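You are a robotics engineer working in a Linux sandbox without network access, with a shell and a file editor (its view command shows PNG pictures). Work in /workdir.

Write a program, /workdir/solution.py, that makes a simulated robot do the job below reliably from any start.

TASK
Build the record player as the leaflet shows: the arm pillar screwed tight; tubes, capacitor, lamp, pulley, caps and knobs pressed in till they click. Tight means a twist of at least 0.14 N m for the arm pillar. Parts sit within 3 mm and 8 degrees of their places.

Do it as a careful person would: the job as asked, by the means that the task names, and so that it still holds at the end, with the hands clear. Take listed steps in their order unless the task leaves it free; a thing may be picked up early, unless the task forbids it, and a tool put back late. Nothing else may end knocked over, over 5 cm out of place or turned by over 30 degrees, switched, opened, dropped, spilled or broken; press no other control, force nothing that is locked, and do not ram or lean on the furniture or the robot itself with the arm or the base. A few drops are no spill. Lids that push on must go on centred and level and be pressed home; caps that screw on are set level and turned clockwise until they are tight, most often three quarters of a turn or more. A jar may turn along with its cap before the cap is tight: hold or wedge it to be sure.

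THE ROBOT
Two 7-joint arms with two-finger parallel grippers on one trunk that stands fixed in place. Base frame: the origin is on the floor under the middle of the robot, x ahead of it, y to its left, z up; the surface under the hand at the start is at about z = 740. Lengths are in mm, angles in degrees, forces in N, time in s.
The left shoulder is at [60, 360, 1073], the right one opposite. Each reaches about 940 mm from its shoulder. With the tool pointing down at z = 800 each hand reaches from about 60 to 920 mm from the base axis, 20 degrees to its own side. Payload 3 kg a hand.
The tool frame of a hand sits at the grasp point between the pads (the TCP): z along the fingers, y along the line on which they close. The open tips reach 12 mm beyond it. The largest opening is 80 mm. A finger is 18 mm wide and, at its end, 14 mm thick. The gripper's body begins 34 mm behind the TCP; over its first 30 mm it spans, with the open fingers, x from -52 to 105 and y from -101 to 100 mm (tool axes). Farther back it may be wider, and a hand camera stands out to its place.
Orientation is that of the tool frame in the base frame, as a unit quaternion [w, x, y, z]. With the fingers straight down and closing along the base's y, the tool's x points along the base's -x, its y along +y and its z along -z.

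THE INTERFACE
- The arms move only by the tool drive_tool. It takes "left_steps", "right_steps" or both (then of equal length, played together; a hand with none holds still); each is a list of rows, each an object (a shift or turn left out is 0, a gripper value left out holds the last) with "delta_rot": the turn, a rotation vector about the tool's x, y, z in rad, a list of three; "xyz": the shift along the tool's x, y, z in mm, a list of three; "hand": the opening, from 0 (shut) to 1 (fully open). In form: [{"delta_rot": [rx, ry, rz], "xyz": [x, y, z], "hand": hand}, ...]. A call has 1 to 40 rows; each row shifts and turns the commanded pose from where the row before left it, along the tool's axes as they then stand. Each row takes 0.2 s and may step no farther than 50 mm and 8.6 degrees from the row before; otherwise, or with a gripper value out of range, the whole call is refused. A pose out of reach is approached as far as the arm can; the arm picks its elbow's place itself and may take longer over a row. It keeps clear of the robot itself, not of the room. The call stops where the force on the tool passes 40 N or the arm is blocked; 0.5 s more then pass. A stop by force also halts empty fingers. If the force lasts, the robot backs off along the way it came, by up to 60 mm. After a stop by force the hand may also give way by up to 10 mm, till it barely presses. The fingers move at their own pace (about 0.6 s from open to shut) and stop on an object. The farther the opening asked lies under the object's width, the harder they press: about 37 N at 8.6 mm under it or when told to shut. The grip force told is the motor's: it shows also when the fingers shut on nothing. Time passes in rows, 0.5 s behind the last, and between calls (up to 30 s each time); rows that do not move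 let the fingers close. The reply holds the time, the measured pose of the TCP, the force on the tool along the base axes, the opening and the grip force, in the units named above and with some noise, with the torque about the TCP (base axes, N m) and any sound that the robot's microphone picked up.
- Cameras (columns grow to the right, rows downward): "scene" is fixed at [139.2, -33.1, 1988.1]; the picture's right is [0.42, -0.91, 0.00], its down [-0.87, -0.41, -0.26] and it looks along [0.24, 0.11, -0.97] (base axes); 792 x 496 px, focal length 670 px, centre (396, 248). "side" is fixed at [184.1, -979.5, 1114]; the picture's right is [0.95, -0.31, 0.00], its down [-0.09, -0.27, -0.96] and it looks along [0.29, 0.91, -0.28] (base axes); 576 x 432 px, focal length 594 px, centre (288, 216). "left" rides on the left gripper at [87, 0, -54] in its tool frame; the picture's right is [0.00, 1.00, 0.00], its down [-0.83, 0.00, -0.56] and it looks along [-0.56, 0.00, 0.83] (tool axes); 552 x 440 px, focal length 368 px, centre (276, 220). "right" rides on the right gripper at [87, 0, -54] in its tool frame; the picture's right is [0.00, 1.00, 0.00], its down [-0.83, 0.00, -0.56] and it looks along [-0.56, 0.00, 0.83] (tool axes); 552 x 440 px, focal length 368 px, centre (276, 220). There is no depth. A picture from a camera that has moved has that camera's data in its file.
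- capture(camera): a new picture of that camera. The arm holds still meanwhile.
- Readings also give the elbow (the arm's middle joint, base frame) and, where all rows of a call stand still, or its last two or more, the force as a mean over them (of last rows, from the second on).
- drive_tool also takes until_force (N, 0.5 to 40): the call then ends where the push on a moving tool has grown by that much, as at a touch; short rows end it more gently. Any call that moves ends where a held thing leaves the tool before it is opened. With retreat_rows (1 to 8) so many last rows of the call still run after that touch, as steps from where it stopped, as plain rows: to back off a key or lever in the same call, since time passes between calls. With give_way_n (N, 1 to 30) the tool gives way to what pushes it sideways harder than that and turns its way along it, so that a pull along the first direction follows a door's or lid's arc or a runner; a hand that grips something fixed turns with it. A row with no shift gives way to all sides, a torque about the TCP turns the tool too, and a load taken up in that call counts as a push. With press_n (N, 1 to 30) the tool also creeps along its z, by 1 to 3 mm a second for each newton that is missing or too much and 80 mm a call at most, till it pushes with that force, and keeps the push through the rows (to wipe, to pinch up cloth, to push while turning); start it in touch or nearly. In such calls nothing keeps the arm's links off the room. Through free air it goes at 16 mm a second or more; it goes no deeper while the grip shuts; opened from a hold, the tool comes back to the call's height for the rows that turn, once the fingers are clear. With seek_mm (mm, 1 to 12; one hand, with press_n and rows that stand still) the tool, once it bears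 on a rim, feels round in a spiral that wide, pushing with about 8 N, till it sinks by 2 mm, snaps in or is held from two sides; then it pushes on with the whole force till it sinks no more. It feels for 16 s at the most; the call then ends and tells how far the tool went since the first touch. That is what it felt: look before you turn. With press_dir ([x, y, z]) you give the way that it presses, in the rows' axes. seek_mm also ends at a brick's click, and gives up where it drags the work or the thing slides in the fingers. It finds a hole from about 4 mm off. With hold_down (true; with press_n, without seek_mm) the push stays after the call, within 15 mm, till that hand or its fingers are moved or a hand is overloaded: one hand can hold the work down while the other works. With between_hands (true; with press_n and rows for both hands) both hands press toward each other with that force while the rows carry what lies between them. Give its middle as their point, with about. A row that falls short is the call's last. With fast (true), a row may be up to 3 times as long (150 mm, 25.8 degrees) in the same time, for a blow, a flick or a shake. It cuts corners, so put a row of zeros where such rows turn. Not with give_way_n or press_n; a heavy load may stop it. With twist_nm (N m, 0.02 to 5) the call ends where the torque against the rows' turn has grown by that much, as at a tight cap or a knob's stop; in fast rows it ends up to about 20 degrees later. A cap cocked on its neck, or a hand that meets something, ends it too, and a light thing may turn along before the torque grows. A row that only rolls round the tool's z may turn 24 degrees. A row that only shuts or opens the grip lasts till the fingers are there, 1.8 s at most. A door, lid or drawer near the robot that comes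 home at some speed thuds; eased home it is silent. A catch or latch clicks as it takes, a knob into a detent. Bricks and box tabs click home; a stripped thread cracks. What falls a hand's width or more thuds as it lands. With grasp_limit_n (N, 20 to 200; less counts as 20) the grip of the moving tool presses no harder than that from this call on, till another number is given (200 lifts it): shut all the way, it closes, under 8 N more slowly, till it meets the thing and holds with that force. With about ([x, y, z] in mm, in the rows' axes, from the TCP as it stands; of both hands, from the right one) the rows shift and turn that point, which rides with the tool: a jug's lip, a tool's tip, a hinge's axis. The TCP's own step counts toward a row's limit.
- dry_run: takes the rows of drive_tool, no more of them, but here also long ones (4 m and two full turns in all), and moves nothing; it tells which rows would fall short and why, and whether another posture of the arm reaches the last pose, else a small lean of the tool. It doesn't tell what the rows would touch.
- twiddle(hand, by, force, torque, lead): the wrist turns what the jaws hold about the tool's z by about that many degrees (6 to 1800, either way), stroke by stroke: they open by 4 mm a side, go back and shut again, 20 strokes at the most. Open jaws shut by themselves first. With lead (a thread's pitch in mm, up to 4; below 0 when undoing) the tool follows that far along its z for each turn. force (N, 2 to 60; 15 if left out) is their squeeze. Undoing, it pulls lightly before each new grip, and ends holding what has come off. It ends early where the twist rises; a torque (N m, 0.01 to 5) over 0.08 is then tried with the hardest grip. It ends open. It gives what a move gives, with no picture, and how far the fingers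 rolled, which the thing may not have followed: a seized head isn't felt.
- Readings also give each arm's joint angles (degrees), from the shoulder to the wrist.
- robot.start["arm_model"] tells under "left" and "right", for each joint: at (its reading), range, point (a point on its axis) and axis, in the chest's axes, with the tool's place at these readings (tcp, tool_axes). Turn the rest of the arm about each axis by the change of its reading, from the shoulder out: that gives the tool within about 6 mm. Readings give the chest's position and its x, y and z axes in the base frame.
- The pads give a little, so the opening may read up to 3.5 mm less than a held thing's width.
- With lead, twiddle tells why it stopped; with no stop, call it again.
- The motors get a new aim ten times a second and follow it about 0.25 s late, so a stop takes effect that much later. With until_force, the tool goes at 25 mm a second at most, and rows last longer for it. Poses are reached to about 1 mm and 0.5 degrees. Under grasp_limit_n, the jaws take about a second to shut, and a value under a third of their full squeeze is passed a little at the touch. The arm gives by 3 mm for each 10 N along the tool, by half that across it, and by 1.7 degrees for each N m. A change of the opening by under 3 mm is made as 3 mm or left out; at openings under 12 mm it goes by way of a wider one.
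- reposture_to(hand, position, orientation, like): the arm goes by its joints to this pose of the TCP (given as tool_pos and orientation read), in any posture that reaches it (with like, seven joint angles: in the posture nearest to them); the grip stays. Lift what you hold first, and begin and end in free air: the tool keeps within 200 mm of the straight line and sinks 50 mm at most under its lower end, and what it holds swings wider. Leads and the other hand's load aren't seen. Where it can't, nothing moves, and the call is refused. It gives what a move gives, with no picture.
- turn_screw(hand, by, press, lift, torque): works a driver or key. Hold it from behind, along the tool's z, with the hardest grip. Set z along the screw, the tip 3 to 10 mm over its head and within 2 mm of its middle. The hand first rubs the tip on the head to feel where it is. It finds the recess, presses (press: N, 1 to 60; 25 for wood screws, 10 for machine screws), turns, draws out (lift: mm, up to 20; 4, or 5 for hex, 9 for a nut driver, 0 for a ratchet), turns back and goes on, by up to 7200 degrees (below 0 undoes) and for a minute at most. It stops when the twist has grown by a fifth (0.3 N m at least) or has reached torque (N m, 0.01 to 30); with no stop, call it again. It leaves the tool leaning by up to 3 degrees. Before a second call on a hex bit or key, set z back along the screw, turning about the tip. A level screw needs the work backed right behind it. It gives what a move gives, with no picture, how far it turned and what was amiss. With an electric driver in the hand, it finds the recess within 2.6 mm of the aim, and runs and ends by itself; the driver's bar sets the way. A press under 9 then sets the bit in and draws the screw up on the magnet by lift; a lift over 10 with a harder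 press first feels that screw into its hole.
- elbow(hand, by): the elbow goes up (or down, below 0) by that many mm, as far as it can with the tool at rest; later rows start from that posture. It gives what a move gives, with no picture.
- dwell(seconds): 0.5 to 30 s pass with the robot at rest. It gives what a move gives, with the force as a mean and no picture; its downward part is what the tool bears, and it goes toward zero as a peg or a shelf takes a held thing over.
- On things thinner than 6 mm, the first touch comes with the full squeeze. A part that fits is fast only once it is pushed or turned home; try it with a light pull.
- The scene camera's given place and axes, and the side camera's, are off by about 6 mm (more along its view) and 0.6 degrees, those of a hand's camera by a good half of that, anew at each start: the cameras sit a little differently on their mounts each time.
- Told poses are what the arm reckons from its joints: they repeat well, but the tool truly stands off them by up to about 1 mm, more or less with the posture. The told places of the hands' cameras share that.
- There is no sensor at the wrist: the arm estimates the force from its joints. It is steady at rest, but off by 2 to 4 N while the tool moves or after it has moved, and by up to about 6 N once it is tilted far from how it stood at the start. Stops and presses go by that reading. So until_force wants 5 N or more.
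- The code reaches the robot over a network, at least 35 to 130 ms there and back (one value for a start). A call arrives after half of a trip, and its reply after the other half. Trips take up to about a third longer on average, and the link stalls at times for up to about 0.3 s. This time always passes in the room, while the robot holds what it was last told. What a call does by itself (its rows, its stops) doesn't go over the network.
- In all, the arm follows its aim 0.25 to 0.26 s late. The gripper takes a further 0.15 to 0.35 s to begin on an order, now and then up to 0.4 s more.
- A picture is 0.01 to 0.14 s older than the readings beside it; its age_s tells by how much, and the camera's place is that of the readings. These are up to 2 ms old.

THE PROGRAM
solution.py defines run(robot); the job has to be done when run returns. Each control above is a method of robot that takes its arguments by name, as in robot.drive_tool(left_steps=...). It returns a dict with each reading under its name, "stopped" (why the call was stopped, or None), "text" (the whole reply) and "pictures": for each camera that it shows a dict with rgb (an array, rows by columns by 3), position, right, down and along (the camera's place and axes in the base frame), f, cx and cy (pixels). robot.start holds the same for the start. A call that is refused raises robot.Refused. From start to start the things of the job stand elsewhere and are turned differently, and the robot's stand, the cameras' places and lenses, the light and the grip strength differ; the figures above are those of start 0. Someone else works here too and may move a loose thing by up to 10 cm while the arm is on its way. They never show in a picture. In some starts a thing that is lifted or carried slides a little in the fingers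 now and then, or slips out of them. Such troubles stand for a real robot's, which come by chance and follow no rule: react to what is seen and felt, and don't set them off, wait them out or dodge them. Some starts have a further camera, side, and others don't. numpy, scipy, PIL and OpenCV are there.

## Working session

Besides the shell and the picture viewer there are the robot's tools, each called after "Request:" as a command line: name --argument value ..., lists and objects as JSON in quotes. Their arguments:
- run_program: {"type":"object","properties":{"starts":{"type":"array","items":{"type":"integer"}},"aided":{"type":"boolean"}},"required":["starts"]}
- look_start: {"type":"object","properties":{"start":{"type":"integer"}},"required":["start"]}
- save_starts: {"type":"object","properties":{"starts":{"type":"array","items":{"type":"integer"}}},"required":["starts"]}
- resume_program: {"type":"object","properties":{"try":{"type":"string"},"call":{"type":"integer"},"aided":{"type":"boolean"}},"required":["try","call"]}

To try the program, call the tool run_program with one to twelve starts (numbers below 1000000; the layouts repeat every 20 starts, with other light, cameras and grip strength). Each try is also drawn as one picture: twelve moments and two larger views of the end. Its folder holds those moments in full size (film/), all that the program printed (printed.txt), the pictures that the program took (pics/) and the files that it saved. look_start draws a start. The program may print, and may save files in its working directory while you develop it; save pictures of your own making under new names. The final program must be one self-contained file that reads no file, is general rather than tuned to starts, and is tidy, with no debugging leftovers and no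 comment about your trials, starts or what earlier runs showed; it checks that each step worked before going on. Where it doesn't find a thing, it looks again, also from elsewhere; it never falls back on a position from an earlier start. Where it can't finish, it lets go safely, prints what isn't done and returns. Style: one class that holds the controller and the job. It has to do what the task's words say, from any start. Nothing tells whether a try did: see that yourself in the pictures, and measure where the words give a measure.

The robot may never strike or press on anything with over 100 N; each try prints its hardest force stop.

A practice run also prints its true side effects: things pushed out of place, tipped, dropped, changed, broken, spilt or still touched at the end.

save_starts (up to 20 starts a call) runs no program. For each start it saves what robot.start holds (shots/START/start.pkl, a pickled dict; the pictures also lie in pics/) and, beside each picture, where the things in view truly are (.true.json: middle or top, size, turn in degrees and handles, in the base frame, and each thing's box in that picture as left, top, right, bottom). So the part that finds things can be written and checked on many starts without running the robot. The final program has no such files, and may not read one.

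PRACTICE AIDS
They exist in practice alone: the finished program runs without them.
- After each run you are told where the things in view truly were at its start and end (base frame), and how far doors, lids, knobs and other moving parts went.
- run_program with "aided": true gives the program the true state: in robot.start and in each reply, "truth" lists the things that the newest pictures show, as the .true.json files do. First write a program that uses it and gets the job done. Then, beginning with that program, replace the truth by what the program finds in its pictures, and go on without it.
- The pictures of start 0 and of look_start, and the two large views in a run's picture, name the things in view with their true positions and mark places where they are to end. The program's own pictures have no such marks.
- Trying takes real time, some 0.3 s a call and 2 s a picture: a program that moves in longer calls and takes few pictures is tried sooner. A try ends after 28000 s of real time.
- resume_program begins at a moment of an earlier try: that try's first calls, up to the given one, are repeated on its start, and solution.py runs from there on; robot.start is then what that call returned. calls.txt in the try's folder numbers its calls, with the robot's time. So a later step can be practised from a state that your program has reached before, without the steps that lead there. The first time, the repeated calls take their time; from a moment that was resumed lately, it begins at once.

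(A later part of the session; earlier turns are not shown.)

```bash
cd /workdir && ls -la . dev src && cat src/00_head.py src/10_models.py
```

```text
.:
total 48
drwxr-xr-x  9 agent agent 4096 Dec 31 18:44 .
drwxr-xr-x 22 root  root  4096 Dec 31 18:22 ..
drwxr-xr-x  2 agent agent 4096 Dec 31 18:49 dev
drwxr-xr-x  2 agent agent 4096 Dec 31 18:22 pics
drwxr-xr-x 16 agent agent 4096 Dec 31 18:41 runs
drwxr-xr-x 22 agent agent 4096 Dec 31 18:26 shots
-rw-r--r--  1 agent agent 6022 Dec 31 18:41 solution.py
drwxr-xr-x  2 agent agent 4096 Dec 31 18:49 src
drwxr-xr-x  3 agent agent 4096 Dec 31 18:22 start0
drwxr-xr-x  2 agent agent 4096 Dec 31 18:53 view

dev:
total 76
drwxr-xr-x 2 agent agent 4096 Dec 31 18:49 .
drwxr-xr-x 9 agent agent 4096 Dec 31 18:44 ..
-rw-r--r-- 1 agent agent 2420 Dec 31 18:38 base.py
-rw-r--r-- 1 agent agent  595 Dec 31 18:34 crops.py
-rw-r--r-- 1 agent agent 2319 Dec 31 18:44 deckfit.py
-rw-r--r-- 1 agent agent 1098 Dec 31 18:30 e1.py
-rw-r--r-- 1 agent agent 1347 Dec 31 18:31 e2.py
-rw-r--r-- 1 agent agent 2012 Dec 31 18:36 e3.py
-rw-r--r-- 1 agent agent  448 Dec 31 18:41 e4.py
-rw-r--r-- 1 agent agent 1841 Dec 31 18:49 findtest.py
-rw-r--r-- 1 agent agent  647 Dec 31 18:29 geo.py
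-rw-r--r-- 1 agent agent 1531 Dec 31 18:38 hand.py
-rw-r--r-- 1 agent agent 3154 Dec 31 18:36 kin.py
-rw-r--r-- 1 agent agent  615 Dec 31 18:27 montage.py
-rw-r--r-- 1 agent agent 4207 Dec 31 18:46 partfit.py
-rw-r--r-- 1 agent agent 1766 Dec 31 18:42 rect.py
-rw-r--r-- 1 agent agent  895 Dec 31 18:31 show.py
-rw-r--r-- 1 agent agent 3737 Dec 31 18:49 vis.py

src:
total 44
drwxr-xr-x 2 agent agent  4096 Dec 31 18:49 .
drwxr-xr-x 9 agent agent  4096 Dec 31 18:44 ..
-rw-r--r-- 1 agent agent  2284 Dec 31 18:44 00_head.py
-rw-r--r-- 1 agent agent  4201 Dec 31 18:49 10_models.py
-rw-r--r-- 1 agent agent 10731 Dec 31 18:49 20_vision.py
-rw-r--r-- 1 agent agent 12038 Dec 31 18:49 30_find.py
"""Builds the record player of the leaflet with two arms and their hand cameras.

Every thing is modelled by a few rods and boxes. The same models serve to find the things in
pictures (by fitting their edges) and to choose grasps and paths that touch nothing else.
Lengths are in mm; angles are in degrees unless they are joint angles or rotation vectors.
"""
import math
from types import SimpleNamespace as Record

import cv2
import numpy as np
from scipy import ndimage
from scipy.optimize import least_squares
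from scipy.spatial.transform import Rotation

UP = np.array([0.0, 0.0, 1.0])
TOOL_DOWN = np.diag([-1.0, 1.0, -1.0])

# Colours as they look from above in neutral light.
GREY = (105, 105, 100)
CREAM = (205, 188, 150)
PAPER = (190, 180, 165)
WINE = (135, 55, 55)
SOCKET = (62, 46, 44)
STEEL = (165, 165, 163)
GLASS = (112, 117, 115)
BLACK = (38, 38, 38)
SLATE = (66, 66, 68)
MAT = (52, 62, 68)
BRASS = (180, 130, 35)
COPPER = (170, 90, 40)
COIL = (165, 105, 45)
BROWN = (115, 72, 54)
RED = (165, 45, 45)
BLUE = (50, 78, 140)
GREEN = (55, 135, 70)


def rod(z0, z1, radius, colour, top_radius=None, hole=0.0, at=(0.0, 0.0)):
    """An upright cylinder or cone, possibly bored."""
    return Record(round=True, z0=z0, z1=z1, r0=radius, hole=hole, at=np.array(at, float),
                  r1=radius if top_radius is None else top_radius, colour=np.log(colour))


def box(xs, ys, zs, colour):
    low, high = np.array([xs, ys, zs], float).T
    return Record(round=False, low=low, high=high, colour=np.log(colour))


def fence(at, inner, wall, height, colour):
    """Four walls round a rectangular seat of the given inner half sizes."""
    (x, y), (a, b) = at, inner
    return [box((x - a - wall, x + a + wall), sorted((y + s * b, y + s * (b + wall))), (0, height), colour)
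            for s in (-1, 1)] + \
           [box(sorted((x + s * a, x + s * (a + wall))), (y - b, y + b), (0, height), colour) for s in (-1, 1)]


def turn(axis, degrees):
    return Rotation.from_euler(axis, degrees, degrees=True).as_matrix()


def spin(vector):
    return Rotation.from_rotvec(vector).as_matrix()


def rotvec(matrix):
    return Rotation.from_matrix(matrix).as_rotvec()


def unit(vector):
    return vector / np.maximum(np.linalg.norm(vector, axis=-1, keepdims=True), 1e-9)


DECK_HALF = (121.0, 166.0)
DECK_HEIGHT = 62.0
PIN = (150, 148, 140)


def pin(at, radius, height, foot=0.0):
    """A steel pin with a tapered tip."""
    return [rod(foot, height - 4, radius, PIN, at=at), rod(height - 4, height, radius, PIN, 0.6 * radius, at=at)]


# The chassis, about the middle of its top: x to its back, y to its left.
DECK = [
    box((-121, 121), (-166, 166), (-0.3, 0), CREAM), box((-121, 121), (-166, 166), (-DECK_HEIGHT, -0.3), WINE),
    rod(0, 8.3, 15.2, SOCKET, hole=9.9, at=(96.7, 140.3)), rod(0, 8.3, 15.2, SOCKET, hole=9.9, at=(96.7, 90.2)),
    rod(0, 7.3, 17.8, SOCKET, hole=12.6, at=(96.7, 36.1)), rod(0, 6, 11.7, SOCKET, hole=6.9, at=(36.2, -60.1)),
    *fence((93.1, -27.5), (17.4, 20.7), 3, 6.2, PIN), *fence((-49.9, -122), (8.1, 8.1), 3.1, 10.5, SOCKET),
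    *pin((-23.9, 68), 4, 60), *pin((-3, 28.1), 2.4, 16.5), rod(0, 3.2, 6, PIN, at=(-24.7, 7.4)),
    *pin((-24.7, 7.4), 3, 22, 3.2), *pin((-10, -60), 3, 16.5), *pin((-56, -60), 3, 16.5),
    *pin((-100, -60), 3, 16.5), rod(0, 15, 3.5, PIN, at=(62.6, -121.9))]

# The leaflet's board, about the middle of its lower edge, with z up along it.
LEAFLET_HALF = 211.0
LEAFLET_LEAN = 31.0
LEAFLET = [box((0, 2), (-LEAFLET_HALF, LEAFLET_HALF), (0, 305), PAPER)]
LEAFLET_STAND = [box((20, 190), (-LEAFLET_HALF, LEAFLET_HALF), (0, 3), PAPER)]


def kind(shape, key, lies=None, symmetry=0):
    """A kind of part, about the middle of its underside as it is to stand.

    key: colour, place and radius of its most telling patch. lies: tilt and height of the origin
    when it lies on its side. symmetry: how many ways round it looks alike (0: it is round).
    """
    return Record(shape=shape, key=key, lies=lies, symmetry=symmetry)


KINDS = {
    "platter": kind([rod(0, 17.2, 87.2, STEEL), rod(17.2, 17.5, 84.5, MAT), rod(17.2, 38, 18.9, STEEL, hole=4.5)],
                    (MAT, (0, 0, 17), 80)),
    "tone arm": kind([box((-6, 6), (-130, -10), (0, 10.5), CREAM), rod(0, 11, 12, CREAM, hole=3.5),
                      box((-6, 6), (10, 49), (0, 6.5), CREAM), *pin((0, 40), 3, 26, 6.5),
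                      box((-10.8, 10.8), (-168, -131), (0, 13.3), CREAM),
                      box((-5, 5), (-163, -139.5), (13.3, 14), BRASS)], (BRASS, (0, -151, 14), 6), symmetry=1),
    "transformer": kind([box((-19.6, 19.6), (-17, 17), (0, 3.5), STEEL), box((-19.8, 19.8), (-8, 8), (3.5, 40), (55, 55, 57)),
                         box((-9.8, 9.8), (-16.4, 16.4), (5, 32.5), COIL)], ((55, 55, 57), (0, 0, 30), 14), symmetry=2),
    "capacitor": kind([rod(0, 3, 10, BLACK, 11.7), rod(3, 10, 11.7, BLACK), rod(10, 55.3, 15.7, BLUE)],
                      (BLUE, (0, 0, 33), 17), lies=(90, 16.0)),
    "idler wheel": kind([rod(0, 10, 20.6, BLACK, hole=14), rod(0, 10.2, 14, STEEL, hole=3.4)], (STEEL, (0, 0, 10), 12)),
    "tube": kind([rod(0, 10, 9, SLATE), rod(10, 26, 15.3, (50, 50, 50)), rod(26, 62, 13.3, GLASS),
                  rod(62, 73, 13.3, GLASS, 6)], (BLACK, (0, 0, 17), 11), lies=(94, 17.3)),
    "arm pillar": kind([rod(0, 36, 13.2, STEEL), *pin((0, 0), 2.9, 60, 36)], (STEEL, (0, 0, 18), 13), lies=(90, 13.2)),
    "spindle cap": kind([rod(0, 14.5, 16.1, RED)], (RED, (0, 0, 10), 15)),
    "speed knob": kind([rod(0, 17, 13.4, BROWN)], (BROWN, (0, 0, 12), 13)),
    "control knob": kind([rod(0, 17.2, 11.5, CREAM)], (CREAM, (0, 0, 15), 11)),
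    "bearing": kind([rod(0, 20.7, 11, COPPER, hole=4.6)], (COPPER, (0, 0, 14), 11)),
    "pivot cap": kind([rod(0, 15.8, 10.8, BRASS)], (BRASS, (0, 0, 11), 11)),
    "pulley": kind([rod(0, 17, 7.9, BRASS)], (BRASS, (0, 0, 11), 8)),
    "lamp": kind([rod(0, 2.5, 4.6, STEEL, 6.3), rod(2.5, 6.8, 6.3, STEEL), rod(6.8, 15, 8.8, STEEL),
                  rod(15, 20.3, 7.5, GREEN, 6.8), rod(20.3, 23.5, 6.8, GREEN, 3.7)], (GREEN, (0, 0, 19), 5), lies=(90, 9.0)),
    "arm rest": kind([box((-6.7, 6.7), (-6.7, 6.7), (0, 32), BLACK), box((-12.4, 12.4), (-7, 7), (32, 36), BLACK),
                      box((7.5, 13), (-7, 7), (36, 44.2), BLACK), box((-13, -7.5), (-7, 7), (36, 44.2), BLACK)],
                     (BLACK, (0, 0, 28), 11), symmetry=2),
    "counterweight": kind([rod(0, 15, 11.8, SLATE, hole=3.4)], ((52, 52, 53), (0, 0, 9), 11)),
}


SURE = 0.4
```

```bash
cd /workdir && cat src/20_vision.py src/30_find.py
```

```text
    # ------------------------------------------------------------------ models in pictures

    @staticmethod
    def cast_solid(solid, eye, rays):
        """Where rays from the eye first meet a solid: distances (inf for a miss) and normals."""
        rays = np.where(np.abs(rays) < 1e-9, 1e-9, rays)
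        if not solid.round:
            one, other = (solid.low - eye) / rays, (solid.high - eye) / rays
            entry = np.minimum(one, other)
            depth = entry.max(1)
            depth[(depth > np.maximum(one, other).min(1)) | (depth < 0)] = np.inf
            return depth, -np.sign(rays) * np.eye(3)[entry.argmax(1)]
        start, flat = eye[:2] - solid.at, rays[:, :2]
        taper = (solid.r1 - solid.r0) / (solid.z1 - solid.z0)
        height, radius = (solid.z1, solid.r1) if eye[2] > solid.z0 else (solid.z0, solid.r0)
        depth = (height - eye[2]) / rays[:, 2]
        off = np.hypot(*(start + depth[:, None] * flat).T)
        depth[(off > radius) | (off < solid.hole) | (depth < 0)] = np.inf
        normal = np.outer(-np.sign(rays[:, 2]), UP)
        walls = [(solid.r0, taper, 1)] + ([(solid.hole, 0.0, -1)] if solid.hole else [])
        for radius, slope, side in walls:
            level = radius + slope * (eye[2] - solid.z0)
            a = (flat ** 2).sum(1) - (slope * rays[:, 2]) ** 2 + 1e-12
            b = flat @ start - level * slope * rays[:, 2]
            square = b * b - a * (start @ start - level * level)
            t = (-b - side * np.sqrt(np.maximum(square, 0))) / a
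            z = eye[2] + t * rays[:, 2]
            hit = (square > 0) & (t > 0) & (t < depth) & (z >= solid.z0) & (z <= solid.z1)
            depth[hit] = t[hit]
            normal[hit, :2] = side * unit(start + t[hit, None] * flat[hit])
            normal[hit, 2] = -slope
        return depth, unit(normal)

    def cast(self, view, pixels, things):
        """What pixels should show: depth, log colour and the index of the thing (-1 for the table)."""
        rays = self.rays(view, pixels)
        depth = (self.table - view.p[2]) / np.minimum(rays[:, 2], -1e-6)
        colour = np.tile(np.log(GREY), (len(rays), 1))
        index = np.full(len(rays), -1)
        for number, thing in enumerate(things):
            eye, local = (view.p - thing.p) @ thing.R, rays @ thing.R
            for solid in thing.shape:
                low, high = self.bounds([solid])
                towards = (low + high) / 2 - eye
                miss = towards @ towards - np.maximum(local @ towards, 0) ** 2
                near = np.flatnonzero(miss < ((high - low) ** 2).sum() / 4 + 1)
                if len(near):
                    found, normal = self.cast_solid(solid, eye, local[near])
                    first = found < depth[near]
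                    near = near[first]
                    shade = np.log(0.6 + 0.4 * np.maximum(normal[first] @ thing.R[2], -0.3))
                    depth[near], index[near] = found[first], number
                    colour[near] = solid.colour + shade[:, None]
        return depth, colour, index

    @staticmethod
    def bounds(shape):
        corners = []
        for s in shape:
            if s.round:
                r = max(s.r0, s.r1)
                corners += [(s.at[0] - r, s.at[1] - r, s.z0), (s.at[0] + r, s.at[1] + r, s.z1)]
            else:
                corners += [s.low, s.high]
        return np.min(corners, 0), np.max(corners, 0)

    @staticmethod
    def rays(view, pixels):
        return unit(np.c_[(pixels - view.centre) / view.f, np.ones(len(pixels))] @ view.R.T)

    @staticmethod
    def project(view, points):
        local = (points - view.p) @ view.R
        return view.centre + view.f * local[..., :2] / np.maximum(local[..., 2:], 1.0)

    @staticmethod
    def in_frame(view, pixels, border=0):
        size = np.array(view.log.shape[1::-1]) - 1
        return ((pixels >= border) & (pixels <= size - border)).all(-1)

    @staticmethod
    def sample(image, pixels):
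        grid = np.asarray(pixels, np.float32)
        return cv2.remap(image, grid.reshape(len(grid), -1, 2), None, cv2.INTER_LINEAR,
                         borderMode=cv2.BORDER_REPLICATE).reshape(grid.shape[:-1] + image.shape[2:])

    @staticmethod
    def outline(shape, eye, step):
        """Points and tangents along a shape's edges and along its contours as seen from the eye."""
        points, tangents, lines = [], [], []
        for s in shape:
            if not s.round:
                for axis in range(3):
                    for corner in np.ndindex(2, 2):
                        start = np.where(np.insert(corner, axis, 0), s.high, s.low)
                        lines.append((start, np.where(np.arange(3) == axis, s.high, start)))
                continue
            for z, r in ((s.z0, s.r0), (s.z1, s.r1), (s.z0, s.hole), (s.z1, s.hole)):
                if r:
                    angle = np.linspace(0, 2 * np.pi, max(8, int(2 * np.pi * r / step)), endpoint=False)
                    cos, sin = np.cos(angle), np.sin(angle)
                    points.append(np.c_[s.at[0] + r * cos, s.at[1] + r * sin, np.full(len(cos), z)])
                    tangents.append(np.c_[-sin, cos, 0 * cos])
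            away = eye[:2] - s.at
            level = (s.r0 + (s.r1 - s.r0) * (eye[2] - s.z0) / (s.z1 - s.z0)) / (np.hypot(*away) + 1e-9)
            for side in (-1, 1) if abs(level) < 1 else ():
                angle = math.atan2(away[1], away[0]) + side * math.acos(level)
                out = np.array([math.cos(angle), math.sin(angle)])
                lines.append((np.r_[s.at + s.r0 * out, s.z0], np.r_[s.at + s.r1 * out, s.z1]))
        for start, end in lines:
            count = int(np.linalg.norm(end - start) / step + 0.5)
            if count:
                points.append(start + np.outer((np.arange(count) + 0.5) / count, end - start))
                tangents.append(np.tile(unit(end - start), (count, 1)))
        return np.vstack(points), np.vstack(tangents)

    def edges(self, view, thing, others, spacing=3.0):
        """The thing's visible edges: points, pixels, normals and the colour step across each."""
        eye = (view.p - thing.p) @ thing.R
        low, high = self.bounds(thing.shape)
        step = spacing * np.linalg.norm(eye - (low + high) / 2) / view.f
        local, tangents = self.outline(thing.shape, eye, step)
        points = local @ thing.R.T + thing.p
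        pixels = self.project(view, points)
        along = unit(self.project(view, points + 0.1 * tangents @ thing.R.T) - pixels)
        normals = np.c_[-along[:, 1], along[:, 0]]
        keep = np.flatnonzero(self.in_frame(view, pixels, 3))
        probes = pixels[keep] + np.array([0, 0.7, -0.7])[:, None, None] * normals[keep]
        depth, colour, index = self.cast(view, probes.reshape(-1, 2), [thing] + others)
        colour, index = colour.reshape(3, -1, 3), index.reshape(3, -1)
        contrast = colour[1] - colour[2]
        plain = np.linalg.norm(contrast, axis=1) > 0.4
        faint = ~plain & (index[1] != index[2])
        contrast[faint] = 1.0
        seen = depth[:len(keep)] > np.linalg.norm(points[keep] - view.p, axis=1) - 1.0
        seen &= (plain | faint) & (index[1:] == 0).any(0)
        keep = keep[seen]
        return Record(index=keep, points=points[keep], pixels=pixels[keep], normals=normals[keep],
                      contrast=unit(contrast[seen]), faint=faint[seen])

    @staticmethod
    def response(gradient, edges):
        """How strongly colour gradients (edge, trial, colour) agree with the edges' expected steps."""
        strength = np.einsum("ntc,nc->nt", gradient, edges.contrast)
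        return np.where(edges.faint[:, None], 0.7 * np.abs(strength), strength)

    def match(self, view, edges, reach):
        """For each model edge, the offset of the picture's edge along its normal, and its strength."""
        offsets = np.arange(-reach - 0.5, reach + 0.6, 0.5)
        line = edges.pixels[:, None] + offsets[:, None] * edges.normals[:, None]
        half = 0.6 * edges.normals[:, None]
        ahead, behind = self.sample(view.rgb, line + half), self.sample(view.rgb, line - half)
        mean = self.sample(view.smooth, edges.pixels)[:, None]
        strength = self.response((ahead - behind) / mean, edges)
        middle = strength[:, 1:-1]
        peak = (middle >= strength[:, :-2]) & (middle > strength[:, 2:])
        merit = peak * np.sqrt(np.clip(middle, 0, 0.6)) * np.exp(-0.5 * (offsets[1:-1] / reach) ** 2)
        best, rows = merit.argmax(1) + 1, np.arange(len(line))
        before, top, after = (strength[rows, best + k] for k in (-1, 0, 1))
        shift = 0.25 * (before - after) / np.minimum(before - 2 * top + after, -1e-6)
        return offsets[best] + np.clip(shift, -0.25, 0.25), top * (merit.max(1) > 0)

    def fit(self, views, thing, others, freedom, reaches=(6, 3, 2, 1.5), axes=np.eye(3)):
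        """Moves the thing till its edges lie on those of the pictures; gives the share that do.

        freedom: how far it may be expected to shift (mm) and turn (degrees) along each of the axes.
        """
        scale = np.r_[freedom[:3], np.radians(freedom[3:])]
        basis = np.kron(np.eye(2), axes) * scale
        total, share = np.zeros(6), 0.0
        for reach in reaches:
            rows, offsets, strengths = [], [], []
            for view in views:
                edges = self.edges(view, thing, others + [view.fingers])
                if len(edges.pixels):
                    offset, strength = self.match(view, edges, reach)
                    local = (edges.points - view.p) @ view.R
                    slant = (edges.normals * local[:, :2]).sum(1) / local[:, 2]
                    push = np.c_[edges.normals, -slant] * view.f / local[:, 2:] @ view.R.T
                    rows.append(np.c_[push, np.cross(edges.points - thing.p, push)] @ basis)
                    offsets.append(offset)
                    strengths.append(strength)
            if not rows:
                return 0.0
            rows, offset, strength = np.vstack(rows), np.concatenate(offsets), np.concatenate(strengths)
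            trust, step = np.clip((strength - 0.05) / 0.25, 0, 1), np.zeros(6)
            for width in reach * np.array([1, 0.6, 0.4, 0.3, 0.3]):
                weight = trust / (1 + ((offset - rows @ step) / width) ** 2) ** 2
                step = np.linalg.solve(rows.T @ (rows * weight[:, None]) + np.eye(6),
                                       rows.T @ (weight * offset) - total)
            total += step
            thing.p, thing.R = thing.p + (basis @ step)[:3], spin((basis @ step)[3:]) @ thing.R
            share = float(np.mean(np.clip(strength / 0.15, 0, 1) * (np.abs(offset - rows @ step) < 1.2)))
        return share

    # ------------------------------------------------------------------ finding things

    def mosaic(self, views, height, hidden=()):
        """A map of how far a level plane looks lighter than the table, 4 mm to the cell."""
        grid = np.stack(np.meshgrid(np.arange(150, 1200, 4.0), np.arange(-800, 800, 4.0), [height], indexing="ij"), -1)[:, :, 0]
        total, count = np.zeros(grid.shape[:2]), np.zeros(grid.shape[:2])
        for view in views:
            index = self.expect(view, list(hidden))[1]
            light = view.log.mean(2)
            warm = view.log[..., 0] - view.log[..., 2]
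            table = np.percentile(light[index < 0], 25)
            pale = np.clip((light - table - 0.15) / 0.25, 0, 1) * np.clip((warm - np.percentile(warm, 15)) / 0.06, 0, 1)
            pixels = self.project(view, grid)
            open_ = self.in_frame(view, pixels) & (self.sample((index < 0).astype(np.float32), pixels) > 0.99)
            total += open_ * self.sample(pale.astype(np.float32), pixels)
            count += open_
        return grid, ((total - count / 2) / np.maximum(count, 1)).astype(np.float32)

    def find_patch(self, views, height, light, dark, yaws, hidden=()):
        """The place and turn at which one rectangle looks light and the rest of a larger one dark."""
        grid, pale = self.mosaic(views, height, hidden)
        cells = np.stack(np.meshgrid(*[np.arange(-260, 261, 4.0)] * 2, [0.0], indexing="ij"), -1)[:, :, 0]
        found = []
        for yaw in yaws:
            local = (cells @ turn("z", yaw))[..., :2]
            inner, outer = (((local >= low) & (local <= high)).all(-1) for low, high in (light, dark))
            kernel = inner / inner.sum() - (outer & ~inner) / (outer & ~inner).sum()
            score = cv2.filter2D(pale, -1, kernel.astype(np.float32), borderType=cv2.BORDER_CONSTANT)
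            found.append((score.max(), yaw, grid[np.unravel_index(score.argmax(), score.shape)]))
        return max(found, key=lambda item: item[0])[1:]

    def find_deck(self, views):
        half = np.array(DECK_HALF)
        yaw, place = self.find_patch(views, self.table + DECK_HEIGHT, (-half, half), (-half - 20, half + 20), range(-90, 90, 3))
        ways = [Record(name="chassis", shape=DECK, p=place, R=turn("z", yaw + more)) for more in (0, 180)]
        shares = [np.mean([self.fit([view], Record(**vars(deck)), [], (6, 6, 2, 0.3, 0.3, 2), (10, 6, 3, 2))
                           for view in views if self.in_frame(view, self.project(view, place), -50)] or [0.0]) for deck in ways]
        deck = ways[int(np.argmax(shares))]
        self.fit(views, deck, [], (6, 6, 2, 0, 0, 2), (10, 6, 4))
        return deck if max(shares) > 0.4 else None

    def find_leaflet(self, views):
        half = LEAFLET_HALF
        yaw, place = self.find_patch(views, self.table, ((0, -half), (30, half)), ((-25, -half - 30), (30, half + 30)),
                                     range(-45, 46, 2), [self.deck])
        board = Record(name="leaflet", shape=LEAFLET, p=place, R=turn("z", yaw) @ turn("y", LEAFLET_LEAN))
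        share = self.fit(views, board, [self.deck], (6, 15, 0.5, 0, 1, 2), (14, 10, 6, 3, 2), turn("z", yaw))
        return board if share > 0.3 else None

    def expect(self, view, things):
        """The picture that the known things and the fingers should give: log colours and indices."""
        height, width = view.log.shape[:2]
        pixels = np.stack(np.meshgrid(np.arange(1.5, width, 4), np.arange(1.5, height, 4)), -1)
        _, colour, index = self.cast(view, pixels.reshape(-1, 2), things + [view.fingers])
        colour, index = colour.reshape(*pixels.shape[:2], 3), index.reshape(pixels.shape[:2])
        return [cv2.resize(image.astype(np.float32), (width, height), interpolation=cv2.INTER_NEAREST) for image in (colour, index)]

    def balance(self, view, things):
        """Takes the light's strength and tint out of a picture, and marks what the known things don't explain."""
        expected, index = self.expect(view, things)
        flat = cv2.erode((np.abs(cv2.Laplacian(expected[..., 0], -1)) < 1e-3).astype(np.uint8), np.ones((7, 7))) > 0
        bare = flat & ((index < 0) | np.isclose(expected[..., 0], math.log(CREAM[0]), atol=0.01))
        gain = cv2.GaussianBlur(view.log, (0, 0), 0.8) - expected
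        local = np.median(gain[bare], 0) if bare.any() else np.zeros(3)
        for slack, size in ((0.3, 60), (0.15, 30), (0.1, 20)):
            weight = (bare * self.likeness(gain - local, np.zeros(3), 0.08, slack)).astype(np.float32)[::4, ::4, None] + 1e-4
            small = np.concatenate([(gain - local)[::4, ::4] * (weight - 1e-4), weight], 2).astype(np.float32)
            small = cv2.GaussianBlur(small, (0, 0), size / 4)
            local = local + cv2.resize(small[..., :3] / (small[..., 3:] + 0.01), view.log.shape[1::-1])
        view.plain = (gain - local + expected).astype(np.float32)
        view.odd = (bare * (1 - self.likeness(gain - local, np.zeros(3), 0.1, 0.22))).astype(np.float32)
        view.slopes = [cv2.Sobel(cv2.GaussianBlur(view.rgb, (0, 0), 0.8), -1, *order, scale=0.25) / view.smooth
                       for order in ((1, 0), (0, 1))]

    @staticmethod
    def likeness(seen, colour, hue_slack=None, light_slack=0.4):
        """How alike log colours are, from 0 to 1."""
        gap = seen - colour
        light = gap.mean(-1)
        if hue_slack is None:
            hue_slack = 0.09 + 0.25 * np.linalg.norm(colour - colour.mean(-1, keepdims=True), axis=-1)
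        return np.exp(-0.5 * (((gap - light[..., None]) ** 2).sum(-1) / hue_slack ** 2 + (light / light_slack) ** 2))

    def seeds(self, view, name, count=5):
        """Pixels at which the key patch of a kind of part may lie."""
        colour, _, radius = KINDS[name].key
        size = radius * view.f / (view.p[2] - self.table) * max(-view.R[2, 2], 0.7)
        key = (view.odd * self.likeness(view.plain, np.log(colour))).astype(np.float32)
        blob = cv2.GaussianBlur(key, (0, 0), 0.6 * size) - 0.8 * cv2.GaussianBlur(key, (0, 0), 1.5 * size)
        rows, columns = np.nonzero((blob == ndimage.maximum_filter(blob, int(2 * size) | 1)) & (blob > 0.07))
        order = np.argsort(-blob[rows, columns])[:count]
        return np.c_[columns, rows][order].astype(float)

    def guesses(self, view, name, pixel, pose, others):
        """The likeliest places of a part in a resting pose (tilt, height) whose key patch lies near a pixel."""
        model, (tilt, height) = KINDS[name], pose
        low, high = self.bounds(model.shape)
        step = min(15.0, 400 / np.linalg.norm(np.maximum(high - model.key[1], model.key[1] - low)))
        span = 360 if model.symmetry == 1 or tilt % 180 else 180 if model.symmetry else 1
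        spacing = max(1.0, view.f / (view.p[2] - self.table))
        shifts = spacing * np.stack(np.meshgrid(*[np.arange(-6, 6.1, 1.5)] * 2), -1).reshape(-1, 2)
        found = []
        for yaw in np.arange(0, span, step):
            R = turn("z", yaw) @ turn("y", tilt)
            key = R @ model.key[1]

            def place(at):
                ray = self.rays(view, at[None])[0]
                return view.p + ray * (height + key[2] - view.p[2]) / min(ray[2], -0.1) - key

            part = Record(name=name, shape=model.shape, R=R, p=place(pixel))
            edges = self.edges(view, part, others + [view.fingers], 4 * spacing)
            if len(edges.pixels) > 8:
                spots = edges.pixels[:, None] + shifts
                gradient = sum(self.sample(view.slopes[k], spots) * edges.normals[:, None, k:k + 1] for k in (0, 1))
                score = np.clip(self.response(gradient, edges) / 0.3, -0.3, 1).sum(0) / (len(spots) + 10)
                part.p = place(pixel + shifts[score.argmax()])
                found.append((score.max(), part))
        scores = np.array([score for score, _ in found])
        peaks = np.flatnonzero((scores >= np.roll(scores, 1)) & (scores >= np.roll(scores, -1)) & (scores > 0.25))
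        return [found[k][1] for k in peaks[np.argsort(-scores[peaks])][:2]]

    def colour_fit(self, view, part, others):
        """How well the part's colours agree with a picture, and how much of the part is in view."""
        low, high = self.bounds(part.shape)
        corners = np.array([np.where(corner, high, low) for corner in np.ndindex(2, 2, 2)])
        pixels = self.project(view, corners @ part.R.T + part.p)
        grid = np.stack(np.meshgrid(*np.linspace(pixels.min(0), pixels.max(0), 28).T), -1).reshape(-1, 2)
        whole = (self.cast(view, grid, [part])[2] == 0).sum()
        _, colour, index = self.cast(view, grid, [part] + others + [view.fingers])
        seen = (index == 0) & self.in_frame(view, grid)
        if not seen.any():
            return 0.0, 0.0
        return float(self.likeness(self.sample(view.plain, grid[seen]), colour[seen], None, 0.5).mean()), seen.sum() / whole

    def judge(self, views, part, others, reaches=(4, 2)):
        """Fits a resting part to the pictures that show it, and tells how sure that makes it."""
        shown = [view for view in views if self.in_frame(view, self.project(view, part.p), 30 - 2 * np.ptp(self.bounds(part.shape)))]
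        shown = [view for view in shown if self.colour_fit(view, part, others)[1] > 0.5]
        if not shown:
            return 0.0
        share = self.fit(shown, part, others, (4, 4, 0, 0, 0, 8), reaches)
        return share * math.sqrt(np.mean([self.colour_fit(view, part, others)[0] for view in shown]))

    def candidates(self, views, name, poses, others):
        """Every place at which the pictures may show a part of this kind, the surest first."""
        found = []
        for view in views:
            for pixel in self.seeds(view, name):
                for pose in poses:
                    for part in self.guesses(view, name, pixel, pose, others):
                        same = any(np.linalg.norm(part.p - old.p) < 4 and np.trace(part.R.T @ old.R) > 2.9 for old in found)
                        if not same and self.within_reach(part.p):
                            part.sure = self.judge(views, part, others)
                            found.append(part)
        return sorted(found, key=lambda part: -part.sure)

    def within_reach(self, point):
        return 180 < point[0] < 1050 and abs(point[1]) < 850

    def usual_pose(self, name):
        tilt, height = KINDS[name].lies or (0, 0.0)
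        return tilt, self.table + height

    def overlap(self, part, others):
        """Whether the part would share its room with one of the others."""
        core = np.array([np.mean(self.bounds([solid]), 0) for solid in part.shape]) @ part.R.T + part.p
        return bool(others) and self.distance(core, others).min() < 2.0

    @staticmethod
    def distance(points, things):
        """The distance of each point from the nearest of the things (below 0 inside)."""
        nearest = np.full(len(points), np.inf)
        for thing in things:
            local = (points - thing.p) @ thing.R
            for s in thing.shape:
                if s.round:
                    gap = np.c_[np.hypot(*(local[:, :2] - s.at).T) - max(s.r0, s.r1), np.maximum(s.z0 - local[:, 2], local[:, 2] - s.z1)]
                else:
                    gap = np.maximum(s.low - local, local - s.high)
                nearest = np.minimum(nearest, np.linalg.norm(np.maximum(gap, 0), axis=1) + np.minimum(gap.max(1), 0))
        return nearest

    def find_parts(self, views, names):
        """Looks for the named parts in their usual poses; the large kinds claim their places first."""
        known = self.things()
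        for view in views:
            self.balance(view, known)
        for name in [name for name in KINDS if name in names]:
            wanted = names.count(name)
            for part in self.candidates(views, name, [self.usual_pose(name)], known):
                if wanted and part.sure > SURE and not self.overlap(part, self.things()):
                    self.loose.append(part)
                    wanted -= 1
```

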